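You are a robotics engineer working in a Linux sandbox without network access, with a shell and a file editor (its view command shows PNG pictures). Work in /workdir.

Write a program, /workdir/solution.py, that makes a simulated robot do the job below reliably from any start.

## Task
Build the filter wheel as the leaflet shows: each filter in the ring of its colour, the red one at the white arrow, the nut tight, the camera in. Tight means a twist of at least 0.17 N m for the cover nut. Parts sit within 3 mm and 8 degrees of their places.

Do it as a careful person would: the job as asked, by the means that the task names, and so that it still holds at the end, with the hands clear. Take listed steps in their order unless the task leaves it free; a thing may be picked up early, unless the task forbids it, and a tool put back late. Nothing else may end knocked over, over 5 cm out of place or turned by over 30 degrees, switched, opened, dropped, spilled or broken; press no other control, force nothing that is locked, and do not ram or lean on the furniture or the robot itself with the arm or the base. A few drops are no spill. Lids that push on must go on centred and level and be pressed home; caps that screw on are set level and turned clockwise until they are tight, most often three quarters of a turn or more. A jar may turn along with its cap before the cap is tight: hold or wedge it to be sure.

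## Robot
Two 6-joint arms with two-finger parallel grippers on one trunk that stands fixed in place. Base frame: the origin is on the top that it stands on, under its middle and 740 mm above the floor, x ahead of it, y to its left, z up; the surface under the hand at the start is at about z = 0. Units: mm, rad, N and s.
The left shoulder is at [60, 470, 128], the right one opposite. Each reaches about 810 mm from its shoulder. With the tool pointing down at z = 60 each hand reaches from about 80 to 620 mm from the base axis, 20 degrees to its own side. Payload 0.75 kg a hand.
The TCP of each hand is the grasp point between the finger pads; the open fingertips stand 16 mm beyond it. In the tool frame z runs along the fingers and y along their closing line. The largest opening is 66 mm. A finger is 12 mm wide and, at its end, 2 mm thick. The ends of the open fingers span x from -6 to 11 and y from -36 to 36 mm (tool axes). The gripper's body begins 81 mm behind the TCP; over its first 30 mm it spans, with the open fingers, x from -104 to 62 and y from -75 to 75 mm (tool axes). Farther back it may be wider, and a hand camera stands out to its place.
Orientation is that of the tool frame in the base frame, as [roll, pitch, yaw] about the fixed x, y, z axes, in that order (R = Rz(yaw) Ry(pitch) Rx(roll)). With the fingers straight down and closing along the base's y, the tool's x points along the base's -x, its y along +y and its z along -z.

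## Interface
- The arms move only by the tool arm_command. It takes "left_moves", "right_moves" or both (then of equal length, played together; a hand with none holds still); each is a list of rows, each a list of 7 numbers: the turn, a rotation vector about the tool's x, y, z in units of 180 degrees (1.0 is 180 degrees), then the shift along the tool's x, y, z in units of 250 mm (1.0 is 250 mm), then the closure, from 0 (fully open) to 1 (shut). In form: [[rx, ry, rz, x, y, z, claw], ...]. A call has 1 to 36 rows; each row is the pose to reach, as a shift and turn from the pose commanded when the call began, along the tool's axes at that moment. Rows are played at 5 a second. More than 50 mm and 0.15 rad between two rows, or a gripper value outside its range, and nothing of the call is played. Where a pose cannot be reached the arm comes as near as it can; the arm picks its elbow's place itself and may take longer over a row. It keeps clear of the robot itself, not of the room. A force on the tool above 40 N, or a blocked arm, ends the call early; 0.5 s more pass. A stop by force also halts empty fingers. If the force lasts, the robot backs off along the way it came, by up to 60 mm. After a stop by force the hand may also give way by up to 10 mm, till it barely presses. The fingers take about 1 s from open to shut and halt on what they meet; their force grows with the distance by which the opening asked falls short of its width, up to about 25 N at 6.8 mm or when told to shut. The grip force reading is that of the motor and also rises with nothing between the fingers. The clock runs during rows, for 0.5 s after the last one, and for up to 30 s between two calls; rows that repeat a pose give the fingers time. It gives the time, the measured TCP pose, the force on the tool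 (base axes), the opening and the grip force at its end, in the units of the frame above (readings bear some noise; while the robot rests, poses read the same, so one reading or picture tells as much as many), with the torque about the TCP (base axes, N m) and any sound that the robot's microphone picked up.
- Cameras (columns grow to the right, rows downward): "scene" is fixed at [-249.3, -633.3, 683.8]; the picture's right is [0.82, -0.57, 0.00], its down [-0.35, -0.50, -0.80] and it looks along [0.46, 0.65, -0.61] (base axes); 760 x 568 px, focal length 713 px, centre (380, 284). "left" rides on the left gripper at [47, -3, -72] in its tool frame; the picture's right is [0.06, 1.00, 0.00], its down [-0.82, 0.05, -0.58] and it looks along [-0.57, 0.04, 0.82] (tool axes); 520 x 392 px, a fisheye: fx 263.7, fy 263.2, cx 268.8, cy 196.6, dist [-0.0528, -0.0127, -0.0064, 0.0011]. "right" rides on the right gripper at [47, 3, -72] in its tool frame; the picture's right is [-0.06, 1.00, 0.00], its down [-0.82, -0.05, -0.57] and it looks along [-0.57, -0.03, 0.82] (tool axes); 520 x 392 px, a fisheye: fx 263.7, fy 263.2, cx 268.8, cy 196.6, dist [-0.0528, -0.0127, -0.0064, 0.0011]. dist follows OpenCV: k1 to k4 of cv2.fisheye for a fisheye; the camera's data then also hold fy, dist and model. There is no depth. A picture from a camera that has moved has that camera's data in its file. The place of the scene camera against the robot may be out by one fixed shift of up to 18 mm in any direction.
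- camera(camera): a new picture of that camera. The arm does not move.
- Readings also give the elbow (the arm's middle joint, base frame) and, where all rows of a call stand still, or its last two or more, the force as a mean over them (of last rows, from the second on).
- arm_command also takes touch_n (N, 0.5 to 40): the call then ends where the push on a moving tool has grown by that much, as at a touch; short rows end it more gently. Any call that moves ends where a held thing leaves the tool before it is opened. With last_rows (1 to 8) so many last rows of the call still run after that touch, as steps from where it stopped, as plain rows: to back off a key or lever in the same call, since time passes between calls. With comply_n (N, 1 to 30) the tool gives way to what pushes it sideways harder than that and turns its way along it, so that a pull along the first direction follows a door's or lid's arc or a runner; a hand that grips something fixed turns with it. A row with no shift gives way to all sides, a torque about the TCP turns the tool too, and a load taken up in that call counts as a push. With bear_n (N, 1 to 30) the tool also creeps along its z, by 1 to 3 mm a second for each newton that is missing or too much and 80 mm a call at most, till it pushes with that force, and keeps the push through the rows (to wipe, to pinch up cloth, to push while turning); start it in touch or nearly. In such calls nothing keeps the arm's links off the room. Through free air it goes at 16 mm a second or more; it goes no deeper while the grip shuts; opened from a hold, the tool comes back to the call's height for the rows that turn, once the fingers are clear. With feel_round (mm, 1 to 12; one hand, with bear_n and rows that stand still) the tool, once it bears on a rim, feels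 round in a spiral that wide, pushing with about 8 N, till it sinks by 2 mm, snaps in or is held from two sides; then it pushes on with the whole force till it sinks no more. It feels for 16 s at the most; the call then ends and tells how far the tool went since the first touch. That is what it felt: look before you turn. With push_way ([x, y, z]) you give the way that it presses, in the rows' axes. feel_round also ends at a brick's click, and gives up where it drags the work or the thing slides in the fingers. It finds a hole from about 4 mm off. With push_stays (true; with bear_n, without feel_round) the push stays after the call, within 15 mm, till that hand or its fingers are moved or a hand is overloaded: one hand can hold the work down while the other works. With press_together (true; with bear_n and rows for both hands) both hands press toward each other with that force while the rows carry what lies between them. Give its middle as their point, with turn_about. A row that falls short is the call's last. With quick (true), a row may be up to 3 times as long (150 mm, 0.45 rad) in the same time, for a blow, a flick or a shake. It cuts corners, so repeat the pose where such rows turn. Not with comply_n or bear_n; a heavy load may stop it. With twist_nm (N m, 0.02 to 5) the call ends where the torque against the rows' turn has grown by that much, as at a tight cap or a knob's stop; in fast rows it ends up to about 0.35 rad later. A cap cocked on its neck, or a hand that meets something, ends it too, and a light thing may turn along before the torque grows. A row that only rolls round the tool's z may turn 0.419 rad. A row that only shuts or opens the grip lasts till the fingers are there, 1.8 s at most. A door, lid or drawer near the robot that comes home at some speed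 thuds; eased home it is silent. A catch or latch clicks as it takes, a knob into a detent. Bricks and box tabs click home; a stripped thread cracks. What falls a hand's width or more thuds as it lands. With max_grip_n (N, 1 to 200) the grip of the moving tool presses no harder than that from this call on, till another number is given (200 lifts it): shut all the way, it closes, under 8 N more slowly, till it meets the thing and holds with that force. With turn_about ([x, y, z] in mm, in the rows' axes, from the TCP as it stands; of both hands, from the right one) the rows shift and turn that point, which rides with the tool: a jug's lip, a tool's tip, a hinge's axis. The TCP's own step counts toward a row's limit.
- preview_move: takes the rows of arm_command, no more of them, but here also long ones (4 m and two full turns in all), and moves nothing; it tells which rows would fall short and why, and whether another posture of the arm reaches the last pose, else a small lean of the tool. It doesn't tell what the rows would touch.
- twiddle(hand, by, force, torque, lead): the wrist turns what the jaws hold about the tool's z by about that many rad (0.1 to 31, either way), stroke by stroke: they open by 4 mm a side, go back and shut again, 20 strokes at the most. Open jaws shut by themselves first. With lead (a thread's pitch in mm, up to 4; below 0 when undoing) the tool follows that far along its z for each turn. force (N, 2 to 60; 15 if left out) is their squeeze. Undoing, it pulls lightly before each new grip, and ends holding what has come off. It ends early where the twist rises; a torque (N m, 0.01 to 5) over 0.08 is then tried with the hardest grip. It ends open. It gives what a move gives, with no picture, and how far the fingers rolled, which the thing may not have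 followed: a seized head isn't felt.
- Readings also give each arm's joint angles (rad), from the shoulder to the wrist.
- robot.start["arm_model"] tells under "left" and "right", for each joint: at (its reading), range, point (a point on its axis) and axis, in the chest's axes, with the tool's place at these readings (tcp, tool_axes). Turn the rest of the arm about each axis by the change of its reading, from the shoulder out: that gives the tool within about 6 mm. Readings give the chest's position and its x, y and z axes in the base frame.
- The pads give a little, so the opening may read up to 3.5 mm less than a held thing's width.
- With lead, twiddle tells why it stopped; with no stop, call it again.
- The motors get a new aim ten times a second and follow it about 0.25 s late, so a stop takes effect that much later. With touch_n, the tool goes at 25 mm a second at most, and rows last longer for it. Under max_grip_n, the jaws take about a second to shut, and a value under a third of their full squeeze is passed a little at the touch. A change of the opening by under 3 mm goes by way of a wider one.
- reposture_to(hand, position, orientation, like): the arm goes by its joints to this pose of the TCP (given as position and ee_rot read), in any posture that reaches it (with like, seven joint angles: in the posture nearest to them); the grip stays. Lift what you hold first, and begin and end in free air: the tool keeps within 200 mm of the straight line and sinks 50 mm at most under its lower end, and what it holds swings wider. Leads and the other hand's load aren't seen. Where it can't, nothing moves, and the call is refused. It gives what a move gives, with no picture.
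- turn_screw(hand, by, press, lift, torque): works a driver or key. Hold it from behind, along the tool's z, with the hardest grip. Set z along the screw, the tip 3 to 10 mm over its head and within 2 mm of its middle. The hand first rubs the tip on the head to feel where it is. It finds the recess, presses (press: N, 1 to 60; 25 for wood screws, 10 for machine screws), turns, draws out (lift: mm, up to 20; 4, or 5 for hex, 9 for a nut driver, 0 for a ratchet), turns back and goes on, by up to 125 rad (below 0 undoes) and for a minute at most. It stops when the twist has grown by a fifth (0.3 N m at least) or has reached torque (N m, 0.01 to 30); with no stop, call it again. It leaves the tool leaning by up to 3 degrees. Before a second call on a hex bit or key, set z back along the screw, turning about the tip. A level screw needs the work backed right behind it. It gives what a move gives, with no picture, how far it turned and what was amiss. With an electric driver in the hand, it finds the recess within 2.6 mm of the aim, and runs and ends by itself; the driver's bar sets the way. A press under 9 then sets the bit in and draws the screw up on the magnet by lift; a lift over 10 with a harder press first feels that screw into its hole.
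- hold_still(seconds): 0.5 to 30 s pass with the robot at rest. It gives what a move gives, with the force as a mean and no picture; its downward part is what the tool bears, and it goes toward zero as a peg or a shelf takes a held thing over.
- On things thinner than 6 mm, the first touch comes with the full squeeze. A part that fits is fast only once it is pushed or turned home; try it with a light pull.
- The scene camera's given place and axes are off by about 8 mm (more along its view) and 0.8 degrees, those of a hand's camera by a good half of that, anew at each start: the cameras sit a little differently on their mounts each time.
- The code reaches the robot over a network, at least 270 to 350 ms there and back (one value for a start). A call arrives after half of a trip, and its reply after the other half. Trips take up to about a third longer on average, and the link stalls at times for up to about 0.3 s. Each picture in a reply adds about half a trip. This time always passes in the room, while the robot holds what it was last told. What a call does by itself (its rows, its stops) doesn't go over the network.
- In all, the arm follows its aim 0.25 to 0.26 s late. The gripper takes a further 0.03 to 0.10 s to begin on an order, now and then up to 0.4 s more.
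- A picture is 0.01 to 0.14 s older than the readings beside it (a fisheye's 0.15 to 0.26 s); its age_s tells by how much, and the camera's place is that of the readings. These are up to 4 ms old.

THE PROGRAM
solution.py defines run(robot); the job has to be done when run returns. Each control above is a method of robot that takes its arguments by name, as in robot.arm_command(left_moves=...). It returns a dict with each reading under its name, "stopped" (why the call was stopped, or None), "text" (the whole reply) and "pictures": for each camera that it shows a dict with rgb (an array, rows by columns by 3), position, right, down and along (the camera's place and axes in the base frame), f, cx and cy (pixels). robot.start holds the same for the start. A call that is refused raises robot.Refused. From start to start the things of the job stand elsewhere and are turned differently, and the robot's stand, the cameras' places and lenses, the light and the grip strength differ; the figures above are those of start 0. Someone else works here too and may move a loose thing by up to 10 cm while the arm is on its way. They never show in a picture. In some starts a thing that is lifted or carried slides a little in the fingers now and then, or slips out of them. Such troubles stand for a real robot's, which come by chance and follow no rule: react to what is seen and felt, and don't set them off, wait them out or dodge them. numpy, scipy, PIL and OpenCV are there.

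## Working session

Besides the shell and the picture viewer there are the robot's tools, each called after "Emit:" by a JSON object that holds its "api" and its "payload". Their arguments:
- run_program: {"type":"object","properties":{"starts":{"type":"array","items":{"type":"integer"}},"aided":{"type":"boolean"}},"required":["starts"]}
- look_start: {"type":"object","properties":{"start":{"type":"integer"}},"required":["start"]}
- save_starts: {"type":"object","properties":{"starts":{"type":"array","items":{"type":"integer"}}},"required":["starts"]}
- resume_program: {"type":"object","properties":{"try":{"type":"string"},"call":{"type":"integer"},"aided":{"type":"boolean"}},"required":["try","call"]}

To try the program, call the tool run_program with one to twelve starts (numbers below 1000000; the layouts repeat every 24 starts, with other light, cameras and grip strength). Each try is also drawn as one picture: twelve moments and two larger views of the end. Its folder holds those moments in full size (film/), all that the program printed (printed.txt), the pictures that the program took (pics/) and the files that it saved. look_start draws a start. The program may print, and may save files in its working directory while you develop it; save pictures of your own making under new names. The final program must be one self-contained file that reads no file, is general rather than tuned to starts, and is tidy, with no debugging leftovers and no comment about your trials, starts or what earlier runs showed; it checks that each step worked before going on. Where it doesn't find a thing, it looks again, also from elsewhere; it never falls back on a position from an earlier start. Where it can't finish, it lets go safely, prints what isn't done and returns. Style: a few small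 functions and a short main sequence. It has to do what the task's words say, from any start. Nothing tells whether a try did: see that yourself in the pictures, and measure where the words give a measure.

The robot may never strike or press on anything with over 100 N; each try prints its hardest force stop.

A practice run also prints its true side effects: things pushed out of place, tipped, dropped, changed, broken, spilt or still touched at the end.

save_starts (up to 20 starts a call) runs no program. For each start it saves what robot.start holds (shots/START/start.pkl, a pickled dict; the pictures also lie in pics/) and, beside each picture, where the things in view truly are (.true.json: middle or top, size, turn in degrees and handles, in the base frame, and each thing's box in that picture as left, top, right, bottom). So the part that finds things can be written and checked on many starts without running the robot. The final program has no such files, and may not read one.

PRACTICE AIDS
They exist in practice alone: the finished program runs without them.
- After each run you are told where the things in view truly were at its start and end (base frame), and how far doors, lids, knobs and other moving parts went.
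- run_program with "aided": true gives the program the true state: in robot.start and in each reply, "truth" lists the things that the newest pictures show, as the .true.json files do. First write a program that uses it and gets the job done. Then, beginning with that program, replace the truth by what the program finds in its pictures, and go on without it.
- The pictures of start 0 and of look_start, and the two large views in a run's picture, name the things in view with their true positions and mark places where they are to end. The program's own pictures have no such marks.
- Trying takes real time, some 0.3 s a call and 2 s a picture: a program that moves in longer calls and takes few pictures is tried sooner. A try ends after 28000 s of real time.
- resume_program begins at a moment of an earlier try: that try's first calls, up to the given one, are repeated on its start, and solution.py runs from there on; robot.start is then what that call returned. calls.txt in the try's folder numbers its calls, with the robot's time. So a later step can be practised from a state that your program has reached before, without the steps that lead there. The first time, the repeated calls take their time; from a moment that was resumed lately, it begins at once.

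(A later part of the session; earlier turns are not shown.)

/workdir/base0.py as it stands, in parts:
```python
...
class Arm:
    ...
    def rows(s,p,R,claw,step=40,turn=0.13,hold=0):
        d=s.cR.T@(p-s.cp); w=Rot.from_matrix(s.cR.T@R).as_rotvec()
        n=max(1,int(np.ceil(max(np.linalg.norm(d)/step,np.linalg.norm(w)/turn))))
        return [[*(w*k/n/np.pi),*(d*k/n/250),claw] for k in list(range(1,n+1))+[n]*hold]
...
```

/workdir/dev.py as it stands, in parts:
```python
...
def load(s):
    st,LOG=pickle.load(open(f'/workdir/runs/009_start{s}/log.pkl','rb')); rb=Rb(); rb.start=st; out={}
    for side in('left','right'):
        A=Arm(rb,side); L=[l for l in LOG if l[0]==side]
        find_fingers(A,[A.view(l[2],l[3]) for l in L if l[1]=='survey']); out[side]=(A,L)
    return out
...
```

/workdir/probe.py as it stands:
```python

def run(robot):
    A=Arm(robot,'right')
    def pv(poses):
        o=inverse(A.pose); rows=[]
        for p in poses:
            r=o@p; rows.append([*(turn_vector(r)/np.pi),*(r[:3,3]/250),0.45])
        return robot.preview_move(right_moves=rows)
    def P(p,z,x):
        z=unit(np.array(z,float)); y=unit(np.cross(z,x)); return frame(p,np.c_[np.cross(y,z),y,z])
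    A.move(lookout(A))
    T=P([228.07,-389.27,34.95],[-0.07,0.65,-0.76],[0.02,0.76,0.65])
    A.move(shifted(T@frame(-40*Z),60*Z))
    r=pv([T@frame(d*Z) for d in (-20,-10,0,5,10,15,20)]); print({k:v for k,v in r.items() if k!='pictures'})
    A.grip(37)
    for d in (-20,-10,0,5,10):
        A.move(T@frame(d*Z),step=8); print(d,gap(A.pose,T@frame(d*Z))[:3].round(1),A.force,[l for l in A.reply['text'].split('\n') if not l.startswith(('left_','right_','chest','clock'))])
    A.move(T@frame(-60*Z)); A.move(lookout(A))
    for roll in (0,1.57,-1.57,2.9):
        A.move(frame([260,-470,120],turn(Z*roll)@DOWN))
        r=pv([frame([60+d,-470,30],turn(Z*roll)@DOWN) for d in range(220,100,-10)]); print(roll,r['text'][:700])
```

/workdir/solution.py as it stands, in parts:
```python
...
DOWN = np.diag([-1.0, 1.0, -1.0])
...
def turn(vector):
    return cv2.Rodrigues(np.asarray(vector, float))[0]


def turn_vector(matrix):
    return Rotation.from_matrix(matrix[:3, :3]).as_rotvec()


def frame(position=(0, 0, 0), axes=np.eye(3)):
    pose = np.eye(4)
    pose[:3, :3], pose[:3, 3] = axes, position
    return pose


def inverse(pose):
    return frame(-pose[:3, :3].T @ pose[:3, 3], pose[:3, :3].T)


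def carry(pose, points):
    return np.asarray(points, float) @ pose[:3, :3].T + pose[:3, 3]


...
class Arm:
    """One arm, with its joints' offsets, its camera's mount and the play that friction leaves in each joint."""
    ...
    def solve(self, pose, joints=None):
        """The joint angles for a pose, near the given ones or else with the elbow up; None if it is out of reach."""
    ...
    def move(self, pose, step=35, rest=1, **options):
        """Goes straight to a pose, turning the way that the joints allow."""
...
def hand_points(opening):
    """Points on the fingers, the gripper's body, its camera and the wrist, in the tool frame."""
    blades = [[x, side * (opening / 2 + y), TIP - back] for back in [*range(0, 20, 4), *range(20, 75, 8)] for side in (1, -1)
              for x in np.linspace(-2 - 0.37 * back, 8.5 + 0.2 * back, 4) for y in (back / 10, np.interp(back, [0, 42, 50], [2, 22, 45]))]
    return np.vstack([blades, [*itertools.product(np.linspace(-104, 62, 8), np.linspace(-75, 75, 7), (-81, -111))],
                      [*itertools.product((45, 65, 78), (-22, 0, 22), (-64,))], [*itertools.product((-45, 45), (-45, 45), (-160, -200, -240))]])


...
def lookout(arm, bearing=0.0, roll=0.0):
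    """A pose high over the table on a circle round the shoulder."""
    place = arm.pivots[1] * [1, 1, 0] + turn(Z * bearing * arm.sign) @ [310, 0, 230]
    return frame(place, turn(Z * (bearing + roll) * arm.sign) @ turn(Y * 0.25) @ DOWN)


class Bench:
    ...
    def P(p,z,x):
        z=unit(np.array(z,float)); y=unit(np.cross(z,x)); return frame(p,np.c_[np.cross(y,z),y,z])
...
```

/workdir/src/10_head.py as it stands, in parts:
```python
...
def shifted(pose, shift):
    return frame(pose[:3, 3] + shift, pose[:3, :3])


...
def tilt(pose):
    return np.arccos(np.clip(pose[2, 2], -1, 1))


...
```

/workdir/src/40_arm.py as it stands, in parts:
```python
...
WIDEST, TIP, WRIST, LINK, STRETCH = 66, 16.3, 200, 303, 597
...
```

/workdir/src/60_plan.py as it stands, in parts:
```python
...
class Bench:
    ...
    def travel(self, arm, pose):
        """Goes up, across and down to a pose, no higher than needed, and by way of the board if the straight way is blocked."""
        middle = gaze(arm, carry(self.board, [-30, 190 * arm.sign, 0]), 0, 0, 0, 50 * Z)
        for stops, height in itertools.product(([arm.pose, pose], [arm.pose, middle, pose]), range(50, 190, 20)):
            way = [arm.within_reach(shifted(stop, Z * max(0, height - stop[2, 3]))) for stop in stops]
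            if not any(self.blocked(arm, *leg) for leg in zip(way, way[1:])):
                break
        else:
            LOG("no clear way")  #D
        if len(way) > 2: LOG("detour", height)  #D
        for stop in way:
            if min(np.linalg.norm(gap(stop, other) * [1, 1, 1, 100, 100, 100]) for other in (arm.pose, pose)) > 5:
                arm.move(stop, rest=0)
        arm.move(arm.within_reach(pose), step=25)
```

```bash
cd /workdir && python3 - <<'E'
s=open('src/60_plan.py').read()
s=s.replace('''        else:
            LOG("no clear way")  #D
''','''        else: LOG("no clear way")  #D
''')
open('src/60_plan.py','w').write(s)
E
cat src/[1-6]*.py probe.py | grep -v '#D$' > solution.py; python3 -m py_compile solution.py
```

```text
(no output)
```

Emit:
{"api": "run_program", "payload": {"starts": [1], "aided": true}}

```text
start 1: the program ran to its end; ended at 50 s after 21 calls; force stops 0; side effects: none; picture: runs/026_start1/film.png
truly, at the start (base frame, mm): filter disc middle [309.0, 227.0, 20.0], turned -109.0 degrees; red filter middle [217.0, 505.0, 6.0], turned 161.0 degrees; yellow filter middle [89.0, 208.0, 6.0], turned -97.0 degrees; green filter middle [313.0, 391.0, 15.0], turned -120.0 degrees; blue filter middle [253.0, 338.0, 15.0], turned -90.0 degrees; purple filter middle [258.0, 425.0, 13.0], turned -172.0 degrees; wheel cover middle [225.0, -123.0, 25.0], turned -77.0 degrees; planet camera middle [359.0, -259.0, 39.0], turned 106.0 degrees; cover nut middle [189.0, -295.0, 17.0], turned -43.0 degrees; filter wheel leaflet middle [506.0, 68.0, 133.0], turned -89.0 degrees; wheel housing middle [264.0, 60.0, 39.0], turned -90.0 degrees; filter wheel board middle [265.0, 60.0, 5.0], turned -90.0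 degrees; yellow plug middle [378.0, -366.0, 7.0], turned -90.0 degrees; yellow lead middle [263.0, -398.0, 3.0]; yellow plug middle [378.0, -430.0, 7.0], turned -90.0 degrees
truly, at the end (base frame, mm): filter disc middle [309.0, 227.0, 20.0], turned -109.0 degrees; red filter middle [217.0, 505.0, 6.0], turned 161.0 degrees; yellow filter middle [89.0, 208.0, 6.0], turned -97.0 degrees; green filter middle [313.0, 391.0, 15.0], turned -120.0 degrees; blue filter middle [253.0, 338.0, 15.0], turned -90.0 degrees; purple filter middle [258.0, 425.0, 13.0], turned -172.0 degrees; wheel cover middle [225.0, -123.0, 25.0], turned -77.0 degrees; planet camera middle [359.0, -259.0, 39.0], turned 106.0 degrees; cover nut middle [189.0, -295.0, 17.0], turned -43.0 degrees; red lead middle [263.0, -523.0, 3.0]; yellow lead middle [263.0, -398.0, 3.0]; red plug middle [376.0, -491.0, 7.0], turned -90.0 degrees; yellow plug middle [378.0, -430.0, 7.0], turned -90.0 degrees; red plug middle [376.0, -555.0, 7.0], turned -90.0 degrees; yellow plug middle [378.0, -366.0, 7.0], turned -90.0 degrees; green plug middle [378.0, -616.0, 7.0], turned -90.0 degrees
 [263.0, -398.0, 3.0], 'corners': [[194.0, -376.0, 2.0], [190.0, -417.0, 2.0], [354.0, -430.0, 7.0], [354.0, -366.0, 7.0]], 'top_z': 7.0}, {'name': 'red lead', 'centre': [263.0, -523.0, 3.0], 'corners': [[197.0, -497.0, 2.0], [193.0, -546.0, 2.0], [354.0, -555.0, 7.0], [354.0, -491.0, 7.0]], 'top_z': 7.0}, {'name': 'yellow plug', 'centre': [378.0, -430.0, 7.0], 'size': [16.0, 14.0, 51.0], 'yaw': -90.0, 'tilt': 90, 'foot_top_z': [0.0, 14.0]}, {'name': 'yellow plug', 'centre': [378.0, -366.0, 7.0], 'size': [16.0, 14.0, 51.0], 'yaw': -90.0, 'tilt': 90, 'foot_top_z': [0.0, 14.0]}, {'name': 'red plug', 'centre': [376.0, -491.0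, 7.0], 'size': [16.0, 14.0, 48.0], 'yaw': -90.0, 'tilt': 90, 'foot_top_z': [0.0, 14.0]}, {'name': 'red plug', 'centre': [376.0, -555.0, 7.0], 'size': [16.0, 14.0, 48.0], 'yaw': -90.0, 'tilt': 90, 'foot_top_z': [0.0, 14.0]}, {'name': 'green plug', 'centre': [378.0, -616.0, 7.0], 'size': [16.0, 14.0, 52.0], 'yaw': -90.0, 'tilt': 90, 'foot_top_z': [0.0, 14.0]}]}
-20 [-1.8 -0.5 -2.3] [0.0, -0.3, 2.4] ["right joints allow a turn about the tool's z of: [0.524, -0.175]"]
-10 [ 1.1 -0.1  0.6] [0.1, -1.5, 1.3] ["right joints allow a turn about the tool's z of: [0.524, 0.0]"]
0 [ 0.1 -0.6  0.1] [0.3, -0.9, 1.5] ["right joints allow a turn about the tool's z of: [0.349, 0.0]"]
5 [ 0.2 -3.6  3.9] [1.1, -1.1, -0.2] ["right hand out of reach, approached as far as the arm can: row 1 (row 1: the arm would meet the robot's body; short by 6.0 mm and 0.0 rad)", "right joints allow a turn about the tool's z of: [0.349, 0.0]"]
10 [ 0.4 -6.7  7.7] [0.9, -1.0, -0.6] ["right hand out of reach, approached as far as the arm can: row 1 (row 1: the arm would meet the robot's body; short by 5.0 mm and 0.0 rad)", "right joints allow a turn about the tool's z of: [0.349, 0.0]"]
0 right hand would fall short: row 10, 11, 12 (row 10: the arm would meet the robot's body; short by 10.0 mm and 0.0 rad; no clear posture reaches the last pose from here)
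1.57 right hand would fall short: row 8, 9, 10, 11, 12 (row 8: the arm would meet the robot's body; short by 5.0 mm and 0.0 rad; no clear posture reaches the last pose from here)
-1.57 right hand would fall short: row 9, 10, 11, 12 (row 9: the arm would meet the robot's body; short by 11.0 mm and 0.0 rad; no clear posture reaches the last pose from here)
2.9 right hand would fall short: row 9, 10, 11, 12 (row 9: the arm would meet the robot's body; short by 6.0 mm and 0.0 rad; no clear posture reaches the last pose from here)
```

```bash
cd /workdir && cat > probe.py <<'E'

import pickle
def run(robot):
    out=[]; rng=np.random.default_rng(1)
    for side in ('right','left'):
        A=Arm(robot,side); A.move(lookout(A,-0.5))
        def pv(poses,op):
            o=inverse(A.pose); rows=[]
            for p in poses:
                r=o@p; rows.append([*(turn_vector(r)/np.pi),*(r[:3,3]/250),1-op/66])
            return robot.preview_move(**{side+'_moves':rows})['text']
        n=0
        while n<(110 if side=='right' else 40):
            b=-A.sign*rng.uniform(-0.3,1.7); lean=rng.choice([0,0.3,0.55,0.8]); d=rng.uniform(-np.pi,np.pi); roll=rng.uniform(-2.6,2.6); z=rng.uniform(15,45)
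            R=turn(turn(Z*d)[:,0]*lean)@turn(Z*(b+roll))@DOWN
            ds=np.arange(310,100,-6); P=[frame(A.pivots[1]*[1,1,0]+turn(Z*b)@[r,0,z],R) for r in ds]
            if carry(P[0],hand_points(44))[:,2].min()<0: continue
            j=A.solve(P[0])
            if j is None or abs(j[5])>2.7 or abs(j[4])<0.3: continue
            if n%50==0 and n: pass
            t=pv(P,44); out.append((side,A.pivots[1],P,ds,t)); n+=1
    pickle.dump(out,open('probe.pkl','wb')); print(out[0][-1][:300])
E
cat src/[1-6]*.py probe.py | grep -v '#D$' > solution.py; python3 -m py_compile solution.py
```

```text
(no output)
```

Emit:
{"api": "run_program", "payload": {"starts": [1], "aided": true}}

```text
start 1: the program ran to its end; ended at 59 s after 152 calls; force stops 0; side effects: none; picture: runs/027_start1/film.png
truly, at the start (base frame, mm): filter disc middle [309.0, 227.0, 20.0], turned -109.0 degrees; red filter middle [217.0, 505.0, 6.0], turned 161.0 degrees; yellow filter middle [89.0, 208.0, 6.0], turned -97.0 degrees; green filter middle [313.0, 391.0, 15.0], turned -120.0 degrees; blue filter middle [253.0, 338.0, 15.0], turned -90.0 degrees; purple filter middle [258.0, 425.0, 13.0], turned -172.0 degrees; wheel cover middle [225.0, -123.0, 25.0], turned -77.0 degrees; planet camera middle [359.0, -259.0, 39.0], turned 106.0 degrees; cover nut middle [189.0, -295.0, 17.0], turned -43.0 degrees; filter wheel leaflet middle [506.0, 68.0, 133.0], turned -89.0 degrees; wheel housing middle [264.0, 60.0, 39.0], turned -90.0 degrees; filter wheel board middle [265.0, 60.0, 5.0], turned -90.0 degrees; yellow plug middle [378.0, -366.0, 7.0], turned -90.0 degrees; yellow lead middle [263.0, -398.0, 3.0]; yellow plug middle [378.0, -430.0, 7.0],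 turned -90.0 degrees
truly, at the end (base frame, mm): filter disc middle [309.0, 227.0, 20.0], turned -109.0 degrees; red filter middle [217.0, 505.0, 6.0], turned 161.0 degrees; yellow filter middle [89.0, 208.0, 6.0], turned -97.0 degrees; green filter middle [313.0, 391.0, 15.0], turned -120.0 degrees; blue filter middle [253.0, 338.0, 15.0], turned -90.0 degrees; purple filter middle [258.0, 425.0, 13.0], turned -172.0 degrees; wheel cover middle [225.0, -123.0, 25.0], turned -77.0 degrees; planet camera middle [359.0, -259.0, 39.0], turned 106.0 degrees; cover nut middle [189.0, -295.0, 17.0], turned -43.0 degrees; yellow plug middle [378.0, -366.0, 7.0], turned -90.0 degrees; yellow lead middle [263.0, -398.0, 3.0]; yellow plug middle [378.0, -430.0, 7.0], turned -90.0 degrees; red plug middle [376.0, -491.0, 7.0], turned -90.0 degrees; red lead middle [263.0, -523.0, 3.0]; red plug middle [376.0, -555.0, 7.0], turned -90.0 degrees; filter wheel leaflet middle [506.0, 68.0, 133.0], turned -89.0 degrees
right hand would fall short: row 28, 29, 30, 31, 32, 33, 34, 35 (row 28: the arm would meet the robot's body; short by 5.0 mm and 0.0 rad; no clear posture reaches the last pose from here)
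```

```bash
cd /workdir && export OMP_NUM_THREADS=1; cat > c10.py <<'E'
from dev import *
import re
D=pickle.load(open('runs/027_start1/probe.pkl','rb')); H=hand_points(44); L=[]
from collections import Counter
cnt=Counter()
for side,piv,P,ds,t in D:
    m=re.search(r'\(row (\d+): ([^;]*); short by ([\d.]+)',t)
    cnt[m.group(2) if m else t[:60]]+=1
    if not m or 'body' not in m.group(2): continue
    k=int(m.group(1))-1
    if k<1: continue
    p=shifted(P[k],(P[k-1][:3,3]-P[k][:3,3])*min(1,float(m.group(3))/6))
    q=carry(p,H); L.append((np.hypot(*(q-piv)[:,:2].T),q[:,2],ds[k],p,piv))
print(cnt,len(L))
def depth(x,r,z): return np.maximum(np.minimum(x[0]-r,x[1]-z),np.minimum(x[2]-r,x[3]-z))
mar=np.minimum(2+0.1*(TIP-H[:,2]),12)
def res(x): return np.array([(depth(x,r,z)+mar).max() for r,z,*_ in L])
for x0 in ([120,35,80,150],[125,20,70,90]):
    f=least_squares(res,x0,loss='soft_l1',f_scale=3,diff_step=0.01); print(f.x,np.percentile(res(f.x),[0,5,25,50,75,95,100]))
for x in ([0,0,80,150],[125,30,80,150],[125,35,80,150],[122,30,75,120]): print(x,np.percentile(res(x),[0,5,25,50,75,95,100]))
x=f.x
for (r,z,d,p,piv),e in sorted(zip(L,res(x)),key=lambda t:t[1])[:10]:
    k=(depth(x,r,z)+mar).argmax(); print(round(e,1),d,H[k],round(r[k]),round(z[k]),np.degrees(np.pi-tilt(p)).round(),'wrist',(carry(p,-200*Z)-piv).round())
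E
python3 c10.py
```

```text
Counter({"the arm would meet the robot's body": 147, 'joint 6 at its end (1 is at the shoulder)': 3}) 147
[121.2   41.51  46.48  96.14] [-11.51  -8.75  -3.51   0.     3.51  12.54  37.55]
[131.97  27.48  56.09  91.71] [-17.46 -10.23  -4.16  -0.27   3.63  11.2   23.51]
[0, 0, 80, 150] [-34.84 -18.23  -4.9    8.81  21.59  34.6   48.41]
[125, 30, 80, 150] [-10.1   -5.42   0.76   8.88  21.64  34.6   48.41]
[125, 35, 80, 150] [-8.03 -4.39  2.8   9.89 21.64 34.6  48.41]
[122, 30, 75, 120] [-13.03  -9.08  -1.67   4.29  13.5   25.51  33.22]
-17.5 202 [ 78.  22. -64.] 119 55 32.0 wrist [101.  70.  85.]
-16.3 190 [-12.36 -37.33 -11.7 ] 153 44 17.0 wrist [111.  84. 107.]
-12.0 136 [ 1.5 22.  16.3] 146 13 46.0 wrist [285. -11.  51.]
-10.8 178 [-12.36  37.33 -11.7 ] 143 43 32.0 wrist [136. 100.  83.]
-10.7 172 [ -7.92 -31.62   0.3 ] 146 41 32.0 wrist [ 144. -139.   77.]
-10.6 184 [ 17.3  -49.75 -27.7 ] 143 44 17.0 wrist [-47. 170.  93.]
-10.5 178 [ 12.5  -33.52  -3.7 ] 146 41 0.0 wrist [ 135. -122.  109.]
-10.3 172 [  5.16 -31.62   0.3 ] 145 41 0.0 wrist [161. -73. 114.]
-10.0 148 [ -2.  -22.   16.3] 126 39 32.0 wrist [ -32. -253.   86.]
-9.8 184 [ -4.98  41.14 -19.7 ] 145 43 17.0 wrist [123.  58.  99.]
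```

```bash
cd /workdir && awk '$1>=241 && $1<=452' runs/024_start15/log.txt | grep -v "housing\|refit \(red\|yellow\|purple\|blue\)\|review \(purple\|blue\)" | cut -c1-175
```

```text
 241  464   refit disc 0.55 [ 0.3 -2.1  2.1  0.6  0.1  0.1]
 241  464   review disc [-0.2  0.6  0.1] tilt 0.4 yaw 0.5 ([267.0, -43.0, 28.0], -90.0, 0, [17.0, 38.0])
 241  464 ===== green 1
 245  473 find green [298.3 272.    4.4] 0.74 err [-13.4   2.6   1.1] tilt 1.0/0 2 | err [-12.6   3.2  -1.2] tilt 1.3/0 | err [-12.5   1.7  -1.7] tilt 2.1/0
 245  473 cost 4.6 lean 8.6 None
 247  479 hover 0.70 0.86 err [-12.8   2.9  -0.1] tilt 1.8/0
 256  493 at grip [ 0.1  0.6 -0.3  0.2  0.1 -0.4]
 258  495 in hand green 0.72 [ 0.7 -0.6  0.2 -0.8 -1.6  0.6] open 30.3
 260  497 in hand green 0.73 [ 0.1 -0.2 -0.2  0.   0.1 -0. ] open 30.3
 264  503 in hand green 0.74 [ 0.4  0.  -0.2 -0.2  0.6  0.1] open 30.3
 264  503   refit disc 0.66 [ 1.1  1.5 -3.1 -0.6 -0.7  0. ]
 271  513 over seat [ 1.  -0.6 10.2 -0.6 -0.7  0. ] ([301.0, -69.0, 35.0], -53.0, 1, [29.0, 42.0]) ([267.0, -43.0, 28.0], -90.0, 0, [17.0, 38.0])
 272  514     down 7.2 [-0.7 -0.9  8.6 -0.6 -0.3 -0.1] [2.8, -5.2, -0.3]
 273  516     down 4.2 [-1.3  0.5  3.7 -0.5 -0.2 -0.1] [2.7, -4.8, 1.3]
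 274  517     down 1.2 [ 0.1  0.   3.7 -0.5 -0.5 -0.2] [0.6, -1.4, 0.2]
 275  518     down -1.8 [ 0.7  0.2  3.7 -0.5 -0.8 -0.1] [-0.5, -0.1, 2.6]
 276  519     down -4.8 [ 0.6  0.   3.4 -0.5 -0.9 -0.2] [-1.0, 0.0, 6.9]
 278  521 in hand green 0.73 [ 0.4  0.  -0.4 -0.1  0.7  0.1] open 30.3
 278  521   refit disc 0.61 [ 0.3 -0.  -0.3 -0.  -0.  -0.1]
 285  531 over seat [ 0.4 -1.   7.3 -0.6  0.1  0.1] ([301.0, -70.0, 32.0], -53.0, 2, [25.0, 39.0]) ([266.0, -42.0, 28.0], -90.0, 0, [17.0, 38.0])
 286  532     down 4.3 [ 0.2  0.5  5.1 -0.5  0.3  0. ] [0.9, -3.0, 0.9]
 287  534     down 1.3 [ 0.7 -0.7  4.4 -0.9  0.2  0. ] [1.2, -3.9, 4.3]
 288  535     down -1.7 [ 0.8 -1.1  4.4 -1.   0.2  0. ] [0.7, -2.6, 7.8]
 290  536 in hand green 0.74 [ 0.1  0.  -0.1 -0.3 -0.1  0.2] open 30.3
 290  536   refit disc 0.56 [-0.6  0.5 -0.1 -0.1 -0.1  0. ]
 296  545 over seat [ 0.4 -0.3  7.7  0.1 -0.3  0.2] ([301.0, -69.0, 32.0], -52.0, 1, [26.0, 39.0]) ([266.0, -42.0, 28.0], -90.0, 0, [17.0, 38.0])
 297  546     down 4.7 [-0.5  0.6  4.4  0.1 -0.1 -0.3] [-0.2, 1.8, 1.1]
 298  548     down 1.7 [-0.9  0.8  3.3  0.4 -0.1  0.1] [-1.0, 2.4, 3.2]
 299  549     down -1.3 [-0.7  0.3  0.9  0.2 -0.2 -0.1] [0.8, -0.1, 6.7]
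 307  561   refit green 0.70 [-1.9 -2.   3.4  1.3  0.8  3.3]
 307  561   refit disc 0.51 [-0.5 -2.5  3.2  0.6  0.7 -0.3]
 307  561   review green [-1.1  1.   1.8] tilt 0.9 yaw 0.0 ([300.0, -68.0, 25.0], -53.0, 0, [19.0, 32.0])
 307  561   review disc [ 0.2  0.3 -0. ] tilt 0.4 yaw 0.0 ([267.0, -43.0, 28.0], -90.0, 0, [17.0, 38.0])
 307  561 ===== yellow 1
 311  570 find yellow [184.1 194.8   7.3] 0.71 err [-11.1  -2.1   2.3] tilt 3.6/0 2 | err [-9.8 -1.9 -0.3] tilt 1.2/0 | err [-11.   -2.7   0.8] tilt 0.9/0
 311  570 cost 4.7 lean 8.6 None
 313  576 hover 0.66 0.85 err [-9.9 -2.   0.4] tilt 1.5/0
 324  593 at grip [-0.1  0.7  1.3  0.2 -0.5  0.2]
 326  595 in hand yellow 0.79 [ 1.7 -0.7 -0.3 -0.8 -0.4  0.7] open 30.3
 328  597 in hand yellow 0.80 [ 0.1 -0.1 -0.3  0.1  0.2 -0.1] open 30.3
 332  603 in hand yellow 0.78 [ 0.2 -0.1  0.2  0.1  0.3 -0.1] open 30.3
 332  603   refit green 0.92 [ 1.4 -0.5 -3.3  0.2  0.9  0. ]
 332  603   refit disc 0.73 [ 0.9  0.1 -2.7 -0.4 -0.4 -0. ]
 335  608 over seat [-0.2  0.1  6.5 -0.3  0.1  0.5] ([253.0, -85.0, 31.0], -102.0, 2, [24.0, 38.0]) ([267.0, -43.0, 28.0], -91.0, 0, [17.0, 38.0])
 336  610     down 3.5 [ 0.4 -0.3  4.2 -0.3 -0.4 -0.1] [1.9, -3.5, 5.0]
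 337  611     down 0.5 [ 0.4 -0.6  4.1 -0.4 -0.5 -0.1] [1.6, -3.7, 7.3]
 339  613 in hand yellow 0.74 [-0.2  0.   0.1  0.1 -0.6 -0.1] open 30.3
 339  613   refit green 0.86 [ 0.5  0.3  0.1 -0.9 -0.4  0. ]
 339  613   refit disc 0.68 [ 0.3  0.7  0.4  0.2 -0.2 -0.1]
 346  622 over seat [-0.1 -0.8  9.2 -0.6 -0.   0.2] ([253.0, -84.0, 34.0], -103.0, 1, [28.0, 41.0]) ([267.0, -42.0, 28.0], -91.0, 0, [17.0, 38.0])
 347  624     down 6.2 [-0.9  2.4  3.1  0.1 -0.1 -0.1] [-0.9, 6.4, 0.0]
 348  625     down 3.2 [ 0.1  1.7  2.4 -0.1 -0.2 -0.1] [-1.2, 4.1, 0.9]
 349  626     down 0.2 [ 0.   0.1  1.  -0.4 -0.3 -0.1] [-1.1, 2.9, 2.8]
 350  627     down -2.8 [-0.1  0.3  0.3 -0.4 -0.3 -0.1] [0.6, 2.2, 6.1]
 358  640   refit green 0.67 [-1.9  0.2  3.   1.   0.6 -0. ]
 358  640   refit disc 0.45 [-1.  -0.7  1.7  1.2  0.7  0.3]
 358  640   review yellow [-0.3  0.7  1.4] tilt 1.1 yaw 0.0 ([253.0, -83.0, 25.0], -103.0, 0, [19.0, 32.0])
 358  640   review green [-1.5  0.8  2.7] tilt 0.9 yaw 0.0 ([300.0, -68.0, 25.0], -53.0, 0, [19.0, 32.0])
 358  640   UNSEATED green True
 358  640   review disc [ 0.6  0.3 -0.9] tilt 0.3 yaw 0.4 ([267.0, -43.0, 28.0], -90.0, 0, [17.0, 38.0])
 358  640 ===== green 2
 363  655 find green [296.2 -66.3  31.2] 0.94 err [-0.2  0.7 -1.4] tilt 0.2/0 2 | err [-1.2  0.8  0.4] tilt 1.8/0 | err [-0.7 -0.3  1.1] tilt 0.5/0
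 363  655 cost 33.4 lean 0.0 None
 366  664 hover 0.89 0.95 err [-0.7  0.7 -0.4] tilt 0.3/0
 375  678 at grip [ 0.6  1.   1.4 -0.2  0.2  0.1]
 377  679 in hand green 0.60 [ 0.4  0.4  0.9  0.4 -1.4  0.1] open 30.3
 378  679 in hand green 0.60 [ 0.2  0.1 -0.3 -0.1  0.3 -0. ] open 30.3
 378  679   refit disc 0.25 [-0.5 -0.6 -1.3 -0.3  0.3  0.1]
 385  690 over seat [ 0.6  0.5  1.8  0.4 -0.4  0. ] ([301.0, -66.0, 30.0], -54.0, 0, [23.0, 36.0]) ([267.0, -42.0, 28.0], -89.0, 0, [17.0, 38.0])
 386  691     down -1.2 [ 0.9  1.3  1.1  0.8 -0.7  0.1] [3.2, 2.6, 8.6]
 393  703   refit green 0.84 [ 0.2  0.5 -1.7  7.9 -4.3 -0. ]
 393  703   refit disc 0.63 [-0.5 -0.7 -2.1 -0.8 -0.2  0.9]
 393  703   review yellow [-0.1 -0.4 -0.9] tilt 1.1 yaw 0.0 ([254.0, -83.0, 25.0], -102.0, 0, [19.0, 32.0])
 393  703   review green [1.1 1.9 1.1] tilt 10.8 yaw 0.0 ([301.0, -65.0, 27.0], -53.0, 12, [17.0, 38.0])
 393  703   UNSEATED green True
 393  703   review disc [ 0.2  0.4 -0.2] tilt 0.6 yaw 0.5 ([267.0, -42.0, 28.0], -89.0, 0, [17.0, 38.0])
 393  703 ===== green 3
 397  711 find green [298.  -66.3  27.8] 0.91 err [-0.7  0.9  1.5] tilt 12.9/12 2 | err [-1.3  0.8  2.4] tilt 11.7/12 | err [-0.4  0.9  1.5] tilt 11.9/12
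 397  711 cost 17.3 lean 8.6 None
 400  720 hover 0.81 0.96 err [-1.   1.1  2. ] tilt 13.6/12
 409  734 at grip [-0.6  0.9  1.2 -0.1  0.1  0.3]
 411  735 in hand green 0.62 [-1.1  0.4 -0.   0.5 -2.6  0.7] open 30.3
 412  735 in hand green 0.60 [-0.7  0.1  0.4 -0.1 -1.8 -0.1] open 30.3
 412  735   refit disc 0.68 [-0.3  0.6  0.6  0.8  0.6 -0.4]
 419  746 over seat [0.5 0.1 5.6 0.3 0.2 0.2] ([299.0, -66.0, 32.0], -53.0, 3, [25.0, 40.0]) ([266.0, -43.0, 28.0], -90.0, 0, [17.0, 38.0])
 420  747     down 2.6 [-1.3 -1.6  3.   0.1  0.4  0.2] [1.5, 2.8, 6.7]
 421  748     down -0.4 [-1.1 -1.6  2.7  0.2  0.5 -0.7] [0.2, -0.6, 8.1]
 423  750 in hand green 0.64 [ 0.5  0.  -1.3  0.1 -2.   0.1] open 30.3
 423  750   refit disc 0.68 [-0.  -0.1 -0.3 -0.  -0.2 -0.3]
 427  756 over seat [ 0.  -0.1  7.3  0.3  0.2 -0.4] ([298.0, -67.0, 32.0], -54.0, 1, [26.0, 39.0]) ([266.0, -43.0, 28.0], -90.0, 0, [17.0, 38.0])
 428  757     down 4.3 [0.5 0.5 4.8 0.3 0.1 0. ] [-1.1, 0.1, 1.1]
 429  758     down 1.3 [ 0.8  0.9  3.5  0.4 -0.   0.1] [1.2, -1.5, 2.8]
 430  760     down -1.7 [ 1.8  1.   2.8  0.5 -0.1  0.2] [-1.0, -4.0, 7.4]
 432  761 in hand green 0.62 [-0.8 -0.   0.6 -0.  -2.1 -0.1] open 30.3
 432  761   refit disc 0.65 [-0.   0.3 -0.   0.2 -0.   0. ]
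 439  771 over seat [ 0.1 -0.5  6.8  0.1  0.1 -0.5] ([300.0, -67.0, 33.0], -54.0, 3, [25.0, 40.0]) ([266.0, -43.0, 28.0], -90.0, 0, [17.0, 38.0])
 440  772     down 3.8 [ 0.4 -0.6  3.8  0.3 -0.1 -0.4] [0.8, -0.2, 1.1]
 441  773     down 0.8 [ 0.4 -0.4  1.4  0.2 -0.1 -0.2] [-0.7, -1.0, 3.8]
 442  774     down -2.2 [ 0.4 -0.1  0.2  0.4  0.1  0.2] [0.2, -3.2, 6.9]
 451  793   refit green 0.92 [-1.3 -0.7 -1.3 -0.8 -0.1  0. ]
 451  793   refit disc 0.62 [-0.  -1.2 -0.8 -1.  -0.4 -0. ]
 451  793   review yellow [ 0.3 -0.5 -0.7] tilt 0.5 yaw 0.0 ([253.0, -83.0, 25.0], -103.0, 0, [19.0, 32.0])
 451  793   review green [ 0.2  0.4 -1.1] tilt 0.8 yaw 0.0 ([300.0, -67.0, 25.0], -53.0, 0, [19.0, 32.0])
 451  793   review disc [-0.3 -0.2 -0.4] tilt 0.6 yaw 0.1 ([266.0, -42.0, 28.0], -90.0, 0, [17.0, 38.0])
 451  793 ===== red 1
```

```bash
cd /workdir && for d in 024_start15 021_start15 024_start12 024_start7 024_start5; do echo "-- $d"; grep "sightings\|lead \(disc\|green\|red\|cover\|camera\)" runs/$d/log.txt | cut -c1-130; done; awk '$1>=73 && $1<=170' runs/024_start15/log.txt | grep -v "lead\|down" | cut -c1-175
```

```text
-- 024_start15
  73  158 sightings 0.74 0.59 0.83 0.86 0.55 0.84 0.69 0.87 0.89 0.88 0.91 0.78 0.86 0.91
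  73  158 lead disc err [-6.3 -2.7 -3.9] tilt 3.0/0
  73  158 lead green err [-10.5   1.1 -10.5] tilt 20.4/0
  73  158 lead red err [-9.3  5.3 -2. ] tilt 34.2/0
  73  158 lead cover err [-6.8 -1.   1.2] tilt 0.5/0
  73  158 lead camera err [ 5.3  0.6 -2.3] tilt 97.3/90
-- 021_start15
  73  156 sightings 0.72 0.63 0.84 0.86 0.53 0.75 0.73 0.93 0.90 0.85 0.86 0.81 0.90 0.88
  73  156 lead disc err [-5.2 -2.6 -4.3] tilt 2.5/0
  73  156 lead green err [-7.7  2.2 -7.3] tilt 4.9/0
  73  156 lead red err [-6.9  3.8 -4.5] tilt 1.8/0
  73  156 lead cover err [-7.7 -0.8  0.7] tilt 0.5/0
  73  156 lead camera err [ 8.4  1.2 -9. ] tilt 86.2/90
-- 024_start12
  73  156 sightings 0.83 0.86 0.80 0.83 0.48 0.87 0.83 0.91 0.87 0.87 0.90 0.81 0.89 0.87
  73  156 lead disc err [ 2.3 -0.6  1. ] tilt 0.6/0
  73  156 lead green err [ 3.9 -0.4  2.3] tilt 2.0/0
  73  156 lead red err [ 4.  -0.9  1.8] tilt 30.8/32
  73  156 lead cover err [0.4 9.2 0.8] tilt 0.3/0
  73  156 lead camera err [-1.   0.  -1.4] tilt 2.0/0
-- 024_start7
  73  158 sightings 0.83 0.81 0.80 0.82 0.49 0.83 0.85 0.94 0.91 0.87 0.86 0.81 0.91 0.88
  73  158 lead disc err [-1.4  0.2 -1. ] tilt 0.6/0
  73  158 lead green err [-1.2  0.6 -0.8] tilt 34.0/36
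  73  158 lead red err [-1.2  0.9 -0.1] tilt 4.9/0
  73  158 lead cover err [ 0.4 -9.9  1.6] tilt 4.7/5
  73  158 lead camera err [ 2.5 -0.5 -3.8] tilt 89.1/90
-- 024_start5
  73  156 sightings 0.84 0.84 0.81 0.82 0.49 0.87 0.83 0.88 0.92 0.88 0.91 0.79 0.85 0.89
  73  156 lead disc err [-0.8  0.2  1.6] tilt 0.5/0
  73  156 lead green err [-1.3 -1.   6.4] tilt 2.1/0
  73  156 lead red err [-1.6 -0.2  2.3] tilt 37.6/39 err [ 369.2 -371.    -1.4] tilt 47.5/39
  73  156 lead cover err [ 8.3 -0.9  0.2] tilt 0.6/0
  73  156 lead camera err [-0.3  2.4  8.4] tilt 83.0/79
  73  158 sightings 0.74 0.59 0.83 0.86 0.55 0.84 0.69 0.87 0.89 0.88 0.91 0.78 0.86 0.91
  73  158 ===== disc 1
  77  195 find disc [278.1 125.    8.4] 0.68 err [-4.4 -0.1  1. ] tilt 1.0/0 2 | err [-3.8  0.2 -0.1] tilt 0.8/0 | err [-5.  -0.6  0.5] tilt 1.1/0
  77  195 cost 2.4 lean 8.6 None
  79  207 hover 0.64 0.83 err [-4.2  0.4  0. ] tilt 1.2/0
  82  213 at grip [ 0.3  0.3  0.3  0.  -0.2  0.4]
  84  215 in hand disc 0.81 [ 0.9 -0.8 -0.6 -0.3  0.4 -0.2] open 19.2
  86  217 in hand disc 0.77 [-0.  -0.  -0.   0.  -0.1 -0. ] open 19.2
  89  222 in hand disc 0.75 [ 0.  -0.   0.1 -0.   0.1  0. ] open 19.2
  96  232 over seat [-1.  -1.  56.7 -0.6  0.8 -0.1] ([264.0, -44.0, 84.0], -90.0, 2, [71.0, 97.0]) ([265.0, -40.0, 39.0], -90.0, 0, [9.0, 68.0])
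 101  237 in hand disc 0.77 [ 0. -0. -0.  0.  0.  0.] open 19.2
 104  242 over seat [ 0.3  0.2 55.1 -0.1 -0.1  0.1] ([265.0, -43.0, 83.0], -90.0, 1, [70.0, 95.0]) ([265.0, -40.0, 39.0], -90.0, 0, [9.0, 68.0])
 108  246 in hand disc 0.78 [ 0. -0. -0.  0.  0. -0.] open 19.2
 115  256 over seat [ 0.3 -0.7 55.1 -0.7  0.3 -0.1] ([266.0, -44.0, 82.0], -90.0, 1, [70.0, 95.0]) ([265.0, -40.0, 39.0], -90.0, 0, [9.0, 68.0])
 120  261 in hand disc 0.79 [-0.  0.  0. -0. -0.  0.] open 19.2
 125  268 over seat [-0.3  0.2 54.8  0.2 -0.3  0.1] ([264.0, -42.0, 82.0], -90.0, 1, [70.0, 95.0]) ([265.0, -40.0, 39.0], -90.0, 0, [9.0, 68.0])
 130  274 in hand disc 0.78 [ 0. -0. -0. -0. -0. -0.] open 19.2
 137  283 over seat [ 0.6 -1.6 55.5 -0.6  0.  -0.1] ([266.0, -46.0, 83.0], -90.0, 1, [71.0, 95.0]) ([265.0, -40.0, 39.0], -90.0, 0, [9.0, 68.0])
 142  289 in hand disc 0.78 [ 0.  0. -0. -0.  0.  0.] open 19.2
 149  298 over seat [ 1.3 -1.8 56.1 -0.4 -0.5  0.1] ([267.0, -44.0, 83.0], -91.0, 1, [71.0, 95.0]) ([265.0, -40.0, 39.0], -90.0, 0, [9.0, 68.0])
 163  322    > arm_command the left tool went since the first touch: [0.2, -0.7, -21.3] stopped in row 3 (left hand): it sank and bears again, or is held from two sides; the c
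 163  322 felt [ 0.6 -1.3  0.3 -0.7 -0.3  0.2] [-0.1, 1.6, -0.7]
 170  333   refit disc 0.61 [-0.6 -1.8  2.1  0.4  0.2  0.3]
 170  333   refit housing 0.73 [ 1.1 -2.2  2.3 -0.2 -0.1 -0.6]
 170  333   review disc [-0.1  0.2  0. ] tilt 0.2 yaw 0.4 ([267.0, -43.0, 28.0], -90.0, 0, [17.0, 38.0])
 170  333   housing ([266.0, -42.0, 39.0], -90.0, 0, [9.0, 68.0])
 170  333 ===== purple 1
```

```bash
cd /workdir && awk '$1>=73 && $1<=100 || $1>=223 && $1<=396' runs/024_start12/log.txt | grep -v "lead\|refit \(red\|yellow\|purple\|blue\)\|review \(purple\|blue\)" | cut -c1-175
```

```text
  73  156 sightings 0.83 0.86 0.80 0.83 0.48 0.87 0.83 0.91 0.87 0.87 0.90 0.81 0.89 0.87
  73  156 ===== disc 1
  77  193 find disc [280.5 177.9  11.5] 0.83 err [ 1.6 -1.3  0.6] tilt 0.5/0 2 | err [ 1.5 -1.5  1. ] tilt 0.2/0 | err [ 1.7 -1.1  0.8] tilt 0.3/0
  77  193 cost 2.0 lean 0.0 None
  79  204 hover 0.78 0.83 err [ 1.4 -1.2  0.8] tilt 0.3/0
  83  211 at grip [ 0.5 -0.2  0.1  0.2 -0.  -0.1]
  85  213 in hand disc 0.79 [-0.   0.6 -0.6 -0.3  0.2 -0.1] open 19.4
  87  215 in hand disc 0.75 [-0.   0.  -0.  -0.  -0.1 -0. ] open 19.4
  89  220    > arm_command stopped in row 9 (left hand): the held thing left the tool; the commanded pose is now the measured one
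  89  220 TROUBLE the left hand was stopped in row 9 (left hand): the held thing left the tool; the commanded pose is now the measured one
  95  232 ===== disc 2
  99  240   refit housing 0.52 [-0.1  0.1 -0.4  0.2  0.1 -0.2]
  99  240   housing ([264.0, 10.0, 39.0], -90.0, 0, [9.0, 68.0])
 223  452   refit disc 0.71 [ 0.   0.   0.3 -0.1  0.1 -0.1]
 223  452   refit housing 0.89 [-0.2 -0.   0.  -0.4  0.4  0.2]
 223  452   review disc [ 0.1 -0.2 -0.3] tilt 0.2 yaw 0.5 ([266.0, 10.0, 28.0], -90.0, 0, [17.0, 38.0])
 223  452   housing ([265.0, 10.0, 39.0], -90.0, 0, [9.0, 68.0])
 223  452 ===== green 1
 229  463 find green [483.6 282.1   6.6] 0.83 err [ 3.7 -3.1  3.2] tilt 0.9/0 2 | err [ 3.2 -2.7  4.6] tilt 4.5/0 | err [ 0.8 -1.7  7. ] tilt 0.4/0
 229  463 cost 14.3 lean 25.8 None
 231  469 hover 0.82 0.81 err [ 3.6 -3.2  3.2] tilt 0.5/0
 241  484 at grip [ 0.1 -0.1  0.3 -0.1 -0.1 -0.2]
 243  486 in hand green 0.82 [0.3 0.4 0.4 0.5 1.3 1.4] open 30.4
 245  488 in hand green 0.79 [-0.3  0.1  0.2 -0.  -0.9 -0.1] open 30.4
 245  488 no clear way
 245  488 detour 170
 250  504 in hand green 0.56 [-0.2 -0.1 -0.9 -0.1  2.1 -0.2] open 30.4
 250  504   refit disc 0.72 [-0.1  0.6 -1.1 -0.  -0.2 -0.2]
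 254  510 over seat [-0.1  0.1  8.3  0.6  0.5  0.3] ([300.0, -13.0, 32.0], 37.0, 3, [24.0, 39.0]) ([266.0, 10.0, 28.0], -90.0, 0, [17.0, 38.0])
 255  511     down 5.3 [0.  1.5 6.3 1.  0.5 0.2] [-1.1, -0.1, 3.1]
 256  512     down 2.3 [ 0.7 -0.5  4.9  0.4  0.2 -0.2] [-0.7, -2.1, 7.0]
 258  514 in hand green 0.53 [-0.5 -0.1  0.  -0.   1.  -0.1] open 30.4
 258  514   refit disc 0.73 [ 0.1 -0.5  1.2 -0.1  0.  -0.1]
 262  520 over seat [ 0.4 -0.   8.7  0.4 -0.1  0.3] ([301.0, -14.0, 34.0], 39.0, 3, [27.0, 42.0]) ([266.0, 10.0, 28.0], -90.0, 0, [17.0, 38.0])
 263  521     down 5.7 [-0.1  1.2  7.   0.5 -0.   0.3] [0.2, 0.6, 0.4]
 264  522     down 2.7 [-0.2  0.7  5.   0.4 -0.   0.1] [0.1, 0.1, 1.3]
 265  523     down -0.3 [-0.1  0.3  3.3  0.3 -0.1 -0.1] [0.1, -1.0, 3.8]
 266  524     down -3.3 [ 0.4 -0.1  3.2  0.1 -0.2 -0. ] [-0.8, 0.9, 5.3]
 268  526 in hand green 0.59 [-0.3  0.1  0.6  0.2  0.1  0.4] open 30.4
 268  526   refit disc 0.71 [ 0.   0.1 -0.1 -0.   0.   0. ]
 275  536 over seat [0.2 0.4 8.  0.4 0.  0.1] ([302.0, -14.0, 34.0], 40.0, 4, [26.0, 42.0]) ([266.0, 10.0, 28.0], -90.0, 0, [17.0, 38.0])
 276  537     down 5.0 [-0.   0.9  4.8  0.1 -0.   0.4] [0.2, -1.4, 1.1]
 277  538     down 2.0 [ 0.1  0.5  3.7 -0.1 -0.   0.3] [-0.4, -0.2, 1.2]
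 278  539     down -1.0 [ 0.   0.3  3.2 -0.  -0.  -0.2] [-1.3, 3.4, 4.9]
 279  540     down -4.0 [ 0.4 -0.7  2.9 -0.2 -0.1 -0.3] [-2.0, 3.6, 7.6]
 281  542 in hand green 0.58 [ 0.5 -0.   0.  -0.   2.4 -0. ] open 30.4
 281  542   refit disc 0.69 [ 0.1  0.2 -0.1 -0.3 -0.   0.2]
 288  551 over seat [ 0.5  1.2  7.5  0.1 -0.2  0.3] ([301.0, -12.0, 33.0], 39.0, 2, [26.0, 40.0]) ([266.0, 10.0, 28.0], -90.0, 0, [17.0, 38.0])
 289  552     down 4.5 [-0.5  0.1  4.9 -0.3  0.   0.4] [-0.2, 0.4, 0.6]
 290  554     down 1.5 [-0.2  0.6  3.8 -0.3 -0.1  0.3] [-1.1, 1.2, 2.8]
 291  555     down -1.5 [ 0.3  0.6  3.5 -0.3 -0.3  0.1] [-1.4, 1.5, 6.2]
 293  557 in hand green 0.67 [-0.1 -0.  -0.4  0.  -1.4  0. ] open 30.4
 293  557   refit disc 0.71 [-0.2 -0.2  0.1  0.4 -0.1 -0.1]
 300  566 over seat [-0.8 -0.5  6.3  0.2 -0.4 -0.1] ([300.0, -15.0, 32.0], 40.0, 2, [25.0, 39.0]) ([266.0, 10.0, 28.0], -90.0, 0, [17.0, 38.0])
 301  567     down 3.3 [ 0.5  0.   4.4  0.1 -0.8  0.4] [-0.4, -1.4, 1.6]
 302  568     down 0.3 [ 0.5 -0.9  3.3  0.  -0.7  0.2] [-0.9, -0.6, 5.4]
 303  570     down -2.7 [ 0.2 -0.7  2.1  0.1 -0.9  0.1] [-1.5, 0.3, 7.4]
 311  585   refit green 0.81 [ 1.8  1.1 -1.  -1.7 -7.9  0. ]
 311  585   refit disc 0.71 [ 0.3 -0.1 -0.6 -0.3 -0.3  0.2]
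 311  585   refit housing 0.90 [ 0.2  0.1 -0.2  0.3 -0.6 -0.1]
 311  585   review green [ 1.8 -0.6  1.3] tilt 8.7 yaw 0.0 ([300.0, -15.0, 27.0], 42.0, 13, [16.0, 38.0])
 311  585   UNSEATED green True
 311  585   review disc [ 0.4 -0.1 -0.6] tilt 0.7 yaw 0.4 ([266.0, 10.0, 28.0], -90.0, 0, [17.0, 38.0])
 311  585   housing ([265.0, 10.0, 39.0], -90.0, 0, [9.0, 68.0])
 311  585 ===== green 2
 316  600 find green [293.8 -14.9  26.2] 0.96 err [ 0.1 -0.   1.9] tilt 13.4/13 2 | err [-0.2  0.1  2.3] tilt 11.0/13 | err [0.2 0.  1.5] tilt 14.7/13
 316  600 cost 8.5 lean 8.6 None
 319  610 hover 0.86 0.95 err [ 0.1 -0.2  2. ] tilt 13.2/13
 333  630 at grip [-0.3 -2.2 -0.5 -0.3 -0.2  0.3]
 335  632 in hand green 0.66 [-2.  -0.1 -0.5 -0.1  0.7  0.1] open 30.1
 336  632 in hand green 0.67 [-0.  -0.   0.1  0.1  0.  -0.1] open 30.1
 336  632   refit disc 0.68 [ 0.  -0.9  0.5  0.4  0.3 -2. ]
 339  637 over seat [-0.2 -0.   5.4  0.  -0.1  0. ] ([299.0, -17.0, 31.0], 38.0, 0, [24.0, 37.0]) ([265.0, 10.0, 28.0], -92.0, 0, [17.0, 38.0])
 340  638     down 2.4 [-0.6 -0.   3.9  0.  -0.1  0.1] [0.3, 0.2, 6.3]
 342  640 in hand green 0.66 [-0.2  0.   0.  -0.  -0.6  0. ] open 30.1
 342  640   refit disc 0.60 [-0.6  0.5  0.2  0.  -0.1 -0.2]
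 349  650 over seat [-0.1  0.9  8.   0.  -0.   0. ] ([299.0, -16.0, 33.0], 38.0, 1, [27.0, 40.0]) ([265.0, 10.0, 28.0], -92.0, 0, [17.0, 38.0])
 350  651     down 5.0 [-0.7 -1.9  4.8 -0.7 -0.2 -0.2] [1.7, 1.0, 1.3]
 351  652     down 2.0 [ 0.1 -0.6  3.5 -0.2 -0.4 -0.1] [1.2, 0.6, 3.8]
 352  653     down -1.0 [-2.1  0.6  1.1  0.1 -0.4 -0. ] [0.7, 1.0, 2.7]
 353  655     down -4.0 [-1.8  0.8  0.6  0.2 -0.5  0.1] [1.0, -0.9, 6.5]
 360  668   refit green 0.95 [ 2.3  0.1 -1.7 -0.1  0.4 -0. ]
 360  668   refit disc 0.64 [ 0.2  0.8 -0.3  0.3 -0.4  0. ]
 360  668   refit housing 0.93 [ 0.   0.5 -0.1  0.1  0.3 -0.2]
 360  668   review green [ 0.3  0.  -0.8] tilt 0.4 yaw 0.0 ([298.0, -16.0, 25.0], 38.0, 0, [19.0, 32.0])
 360  668   review disc [-0.1 -0.2 -0.2] tilt 0.2 yaw 2.3 ([265.0, 10.0, 28.0], -92.0, 0, [17.0, 38.0])
 360  668   UNSEATED disc True
 360  668   housing ([265.0, 10.0, 39.0], -90.0, 0, [9.0, 68.0])
 360  668 ===== disc 3
 365  682 find disc [258.7  10.5  19.1] 0.57 err [-0.8 -0.5  2. ] tilt 0.7/0 0
 365  682 cost 2.5 lean 8.6 None
 367  691 hover 0.55 0.59 err [-1.  -0.5  2.2] tilt 0.4/0
 380  710 at grip [ 0.5 -0.6  1.8 -0.  -0.3 -0.2]
 382  712 in hand disc 0.54 [ 0.3  0.6  0.9 -0.2  0.7  0. ] open 19.4
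 383  712 in hand disc 0.56 [ 0.   0.1 -0.  -0.1  0.  -0.1] open 19.4
 386  716 over seat [0.2 0.3 2.7 0.4 0.2 0.1] ([266.0, 10.0, 30.0], -90.0, 0, [19.0, 41.0]) ([265.0, 10.0, 39.0], -90.0, 0, [9.0, 68.0])
 387  718     down -0.3 [-0.   0.4  0.   0.1  0.2  0. ] [0.8, -3.2, 3.2]
 388  719     down -3.3 [-0.   0.4  0.   0.1  0.2  0. ] [1.1, -4.5, 6.0]
 389  720     down -6.3 [ 0.1  0.4 -0.1  0.1  0.2  0. ] [0.9, -1.5, 9.1]
 396  732   refit green 0.88 [0.5 2.1 1.  1.5 0.6 0. ]
 396  732   refit disc 0.68 [ 0.1  0.2  0.6 -0.2 -0.4 -0.1]
 396  732   refit housing 0.88 [ 0.   0.   0.6  0.5  0.6 -0.1]
 396  732   review green [-0.4  0.1 -0.6] tilt 1.7 yaw 0.0 ([299.0, -14.0, 25.0], 40.0, 0, [19.0, 32.0])
 396  732   review disc [ 0.   0.7 -0. ] tilt 1.1 yaw 0.1 ([266.0, 11.0, 28.0], -90.0, 0, [17.0, 38.0])
 396  732   housing ([265.0, 10.0, 39.0], -90.0, 0, [9.0, 68.0])
 396  732 ===== yellow 1
```

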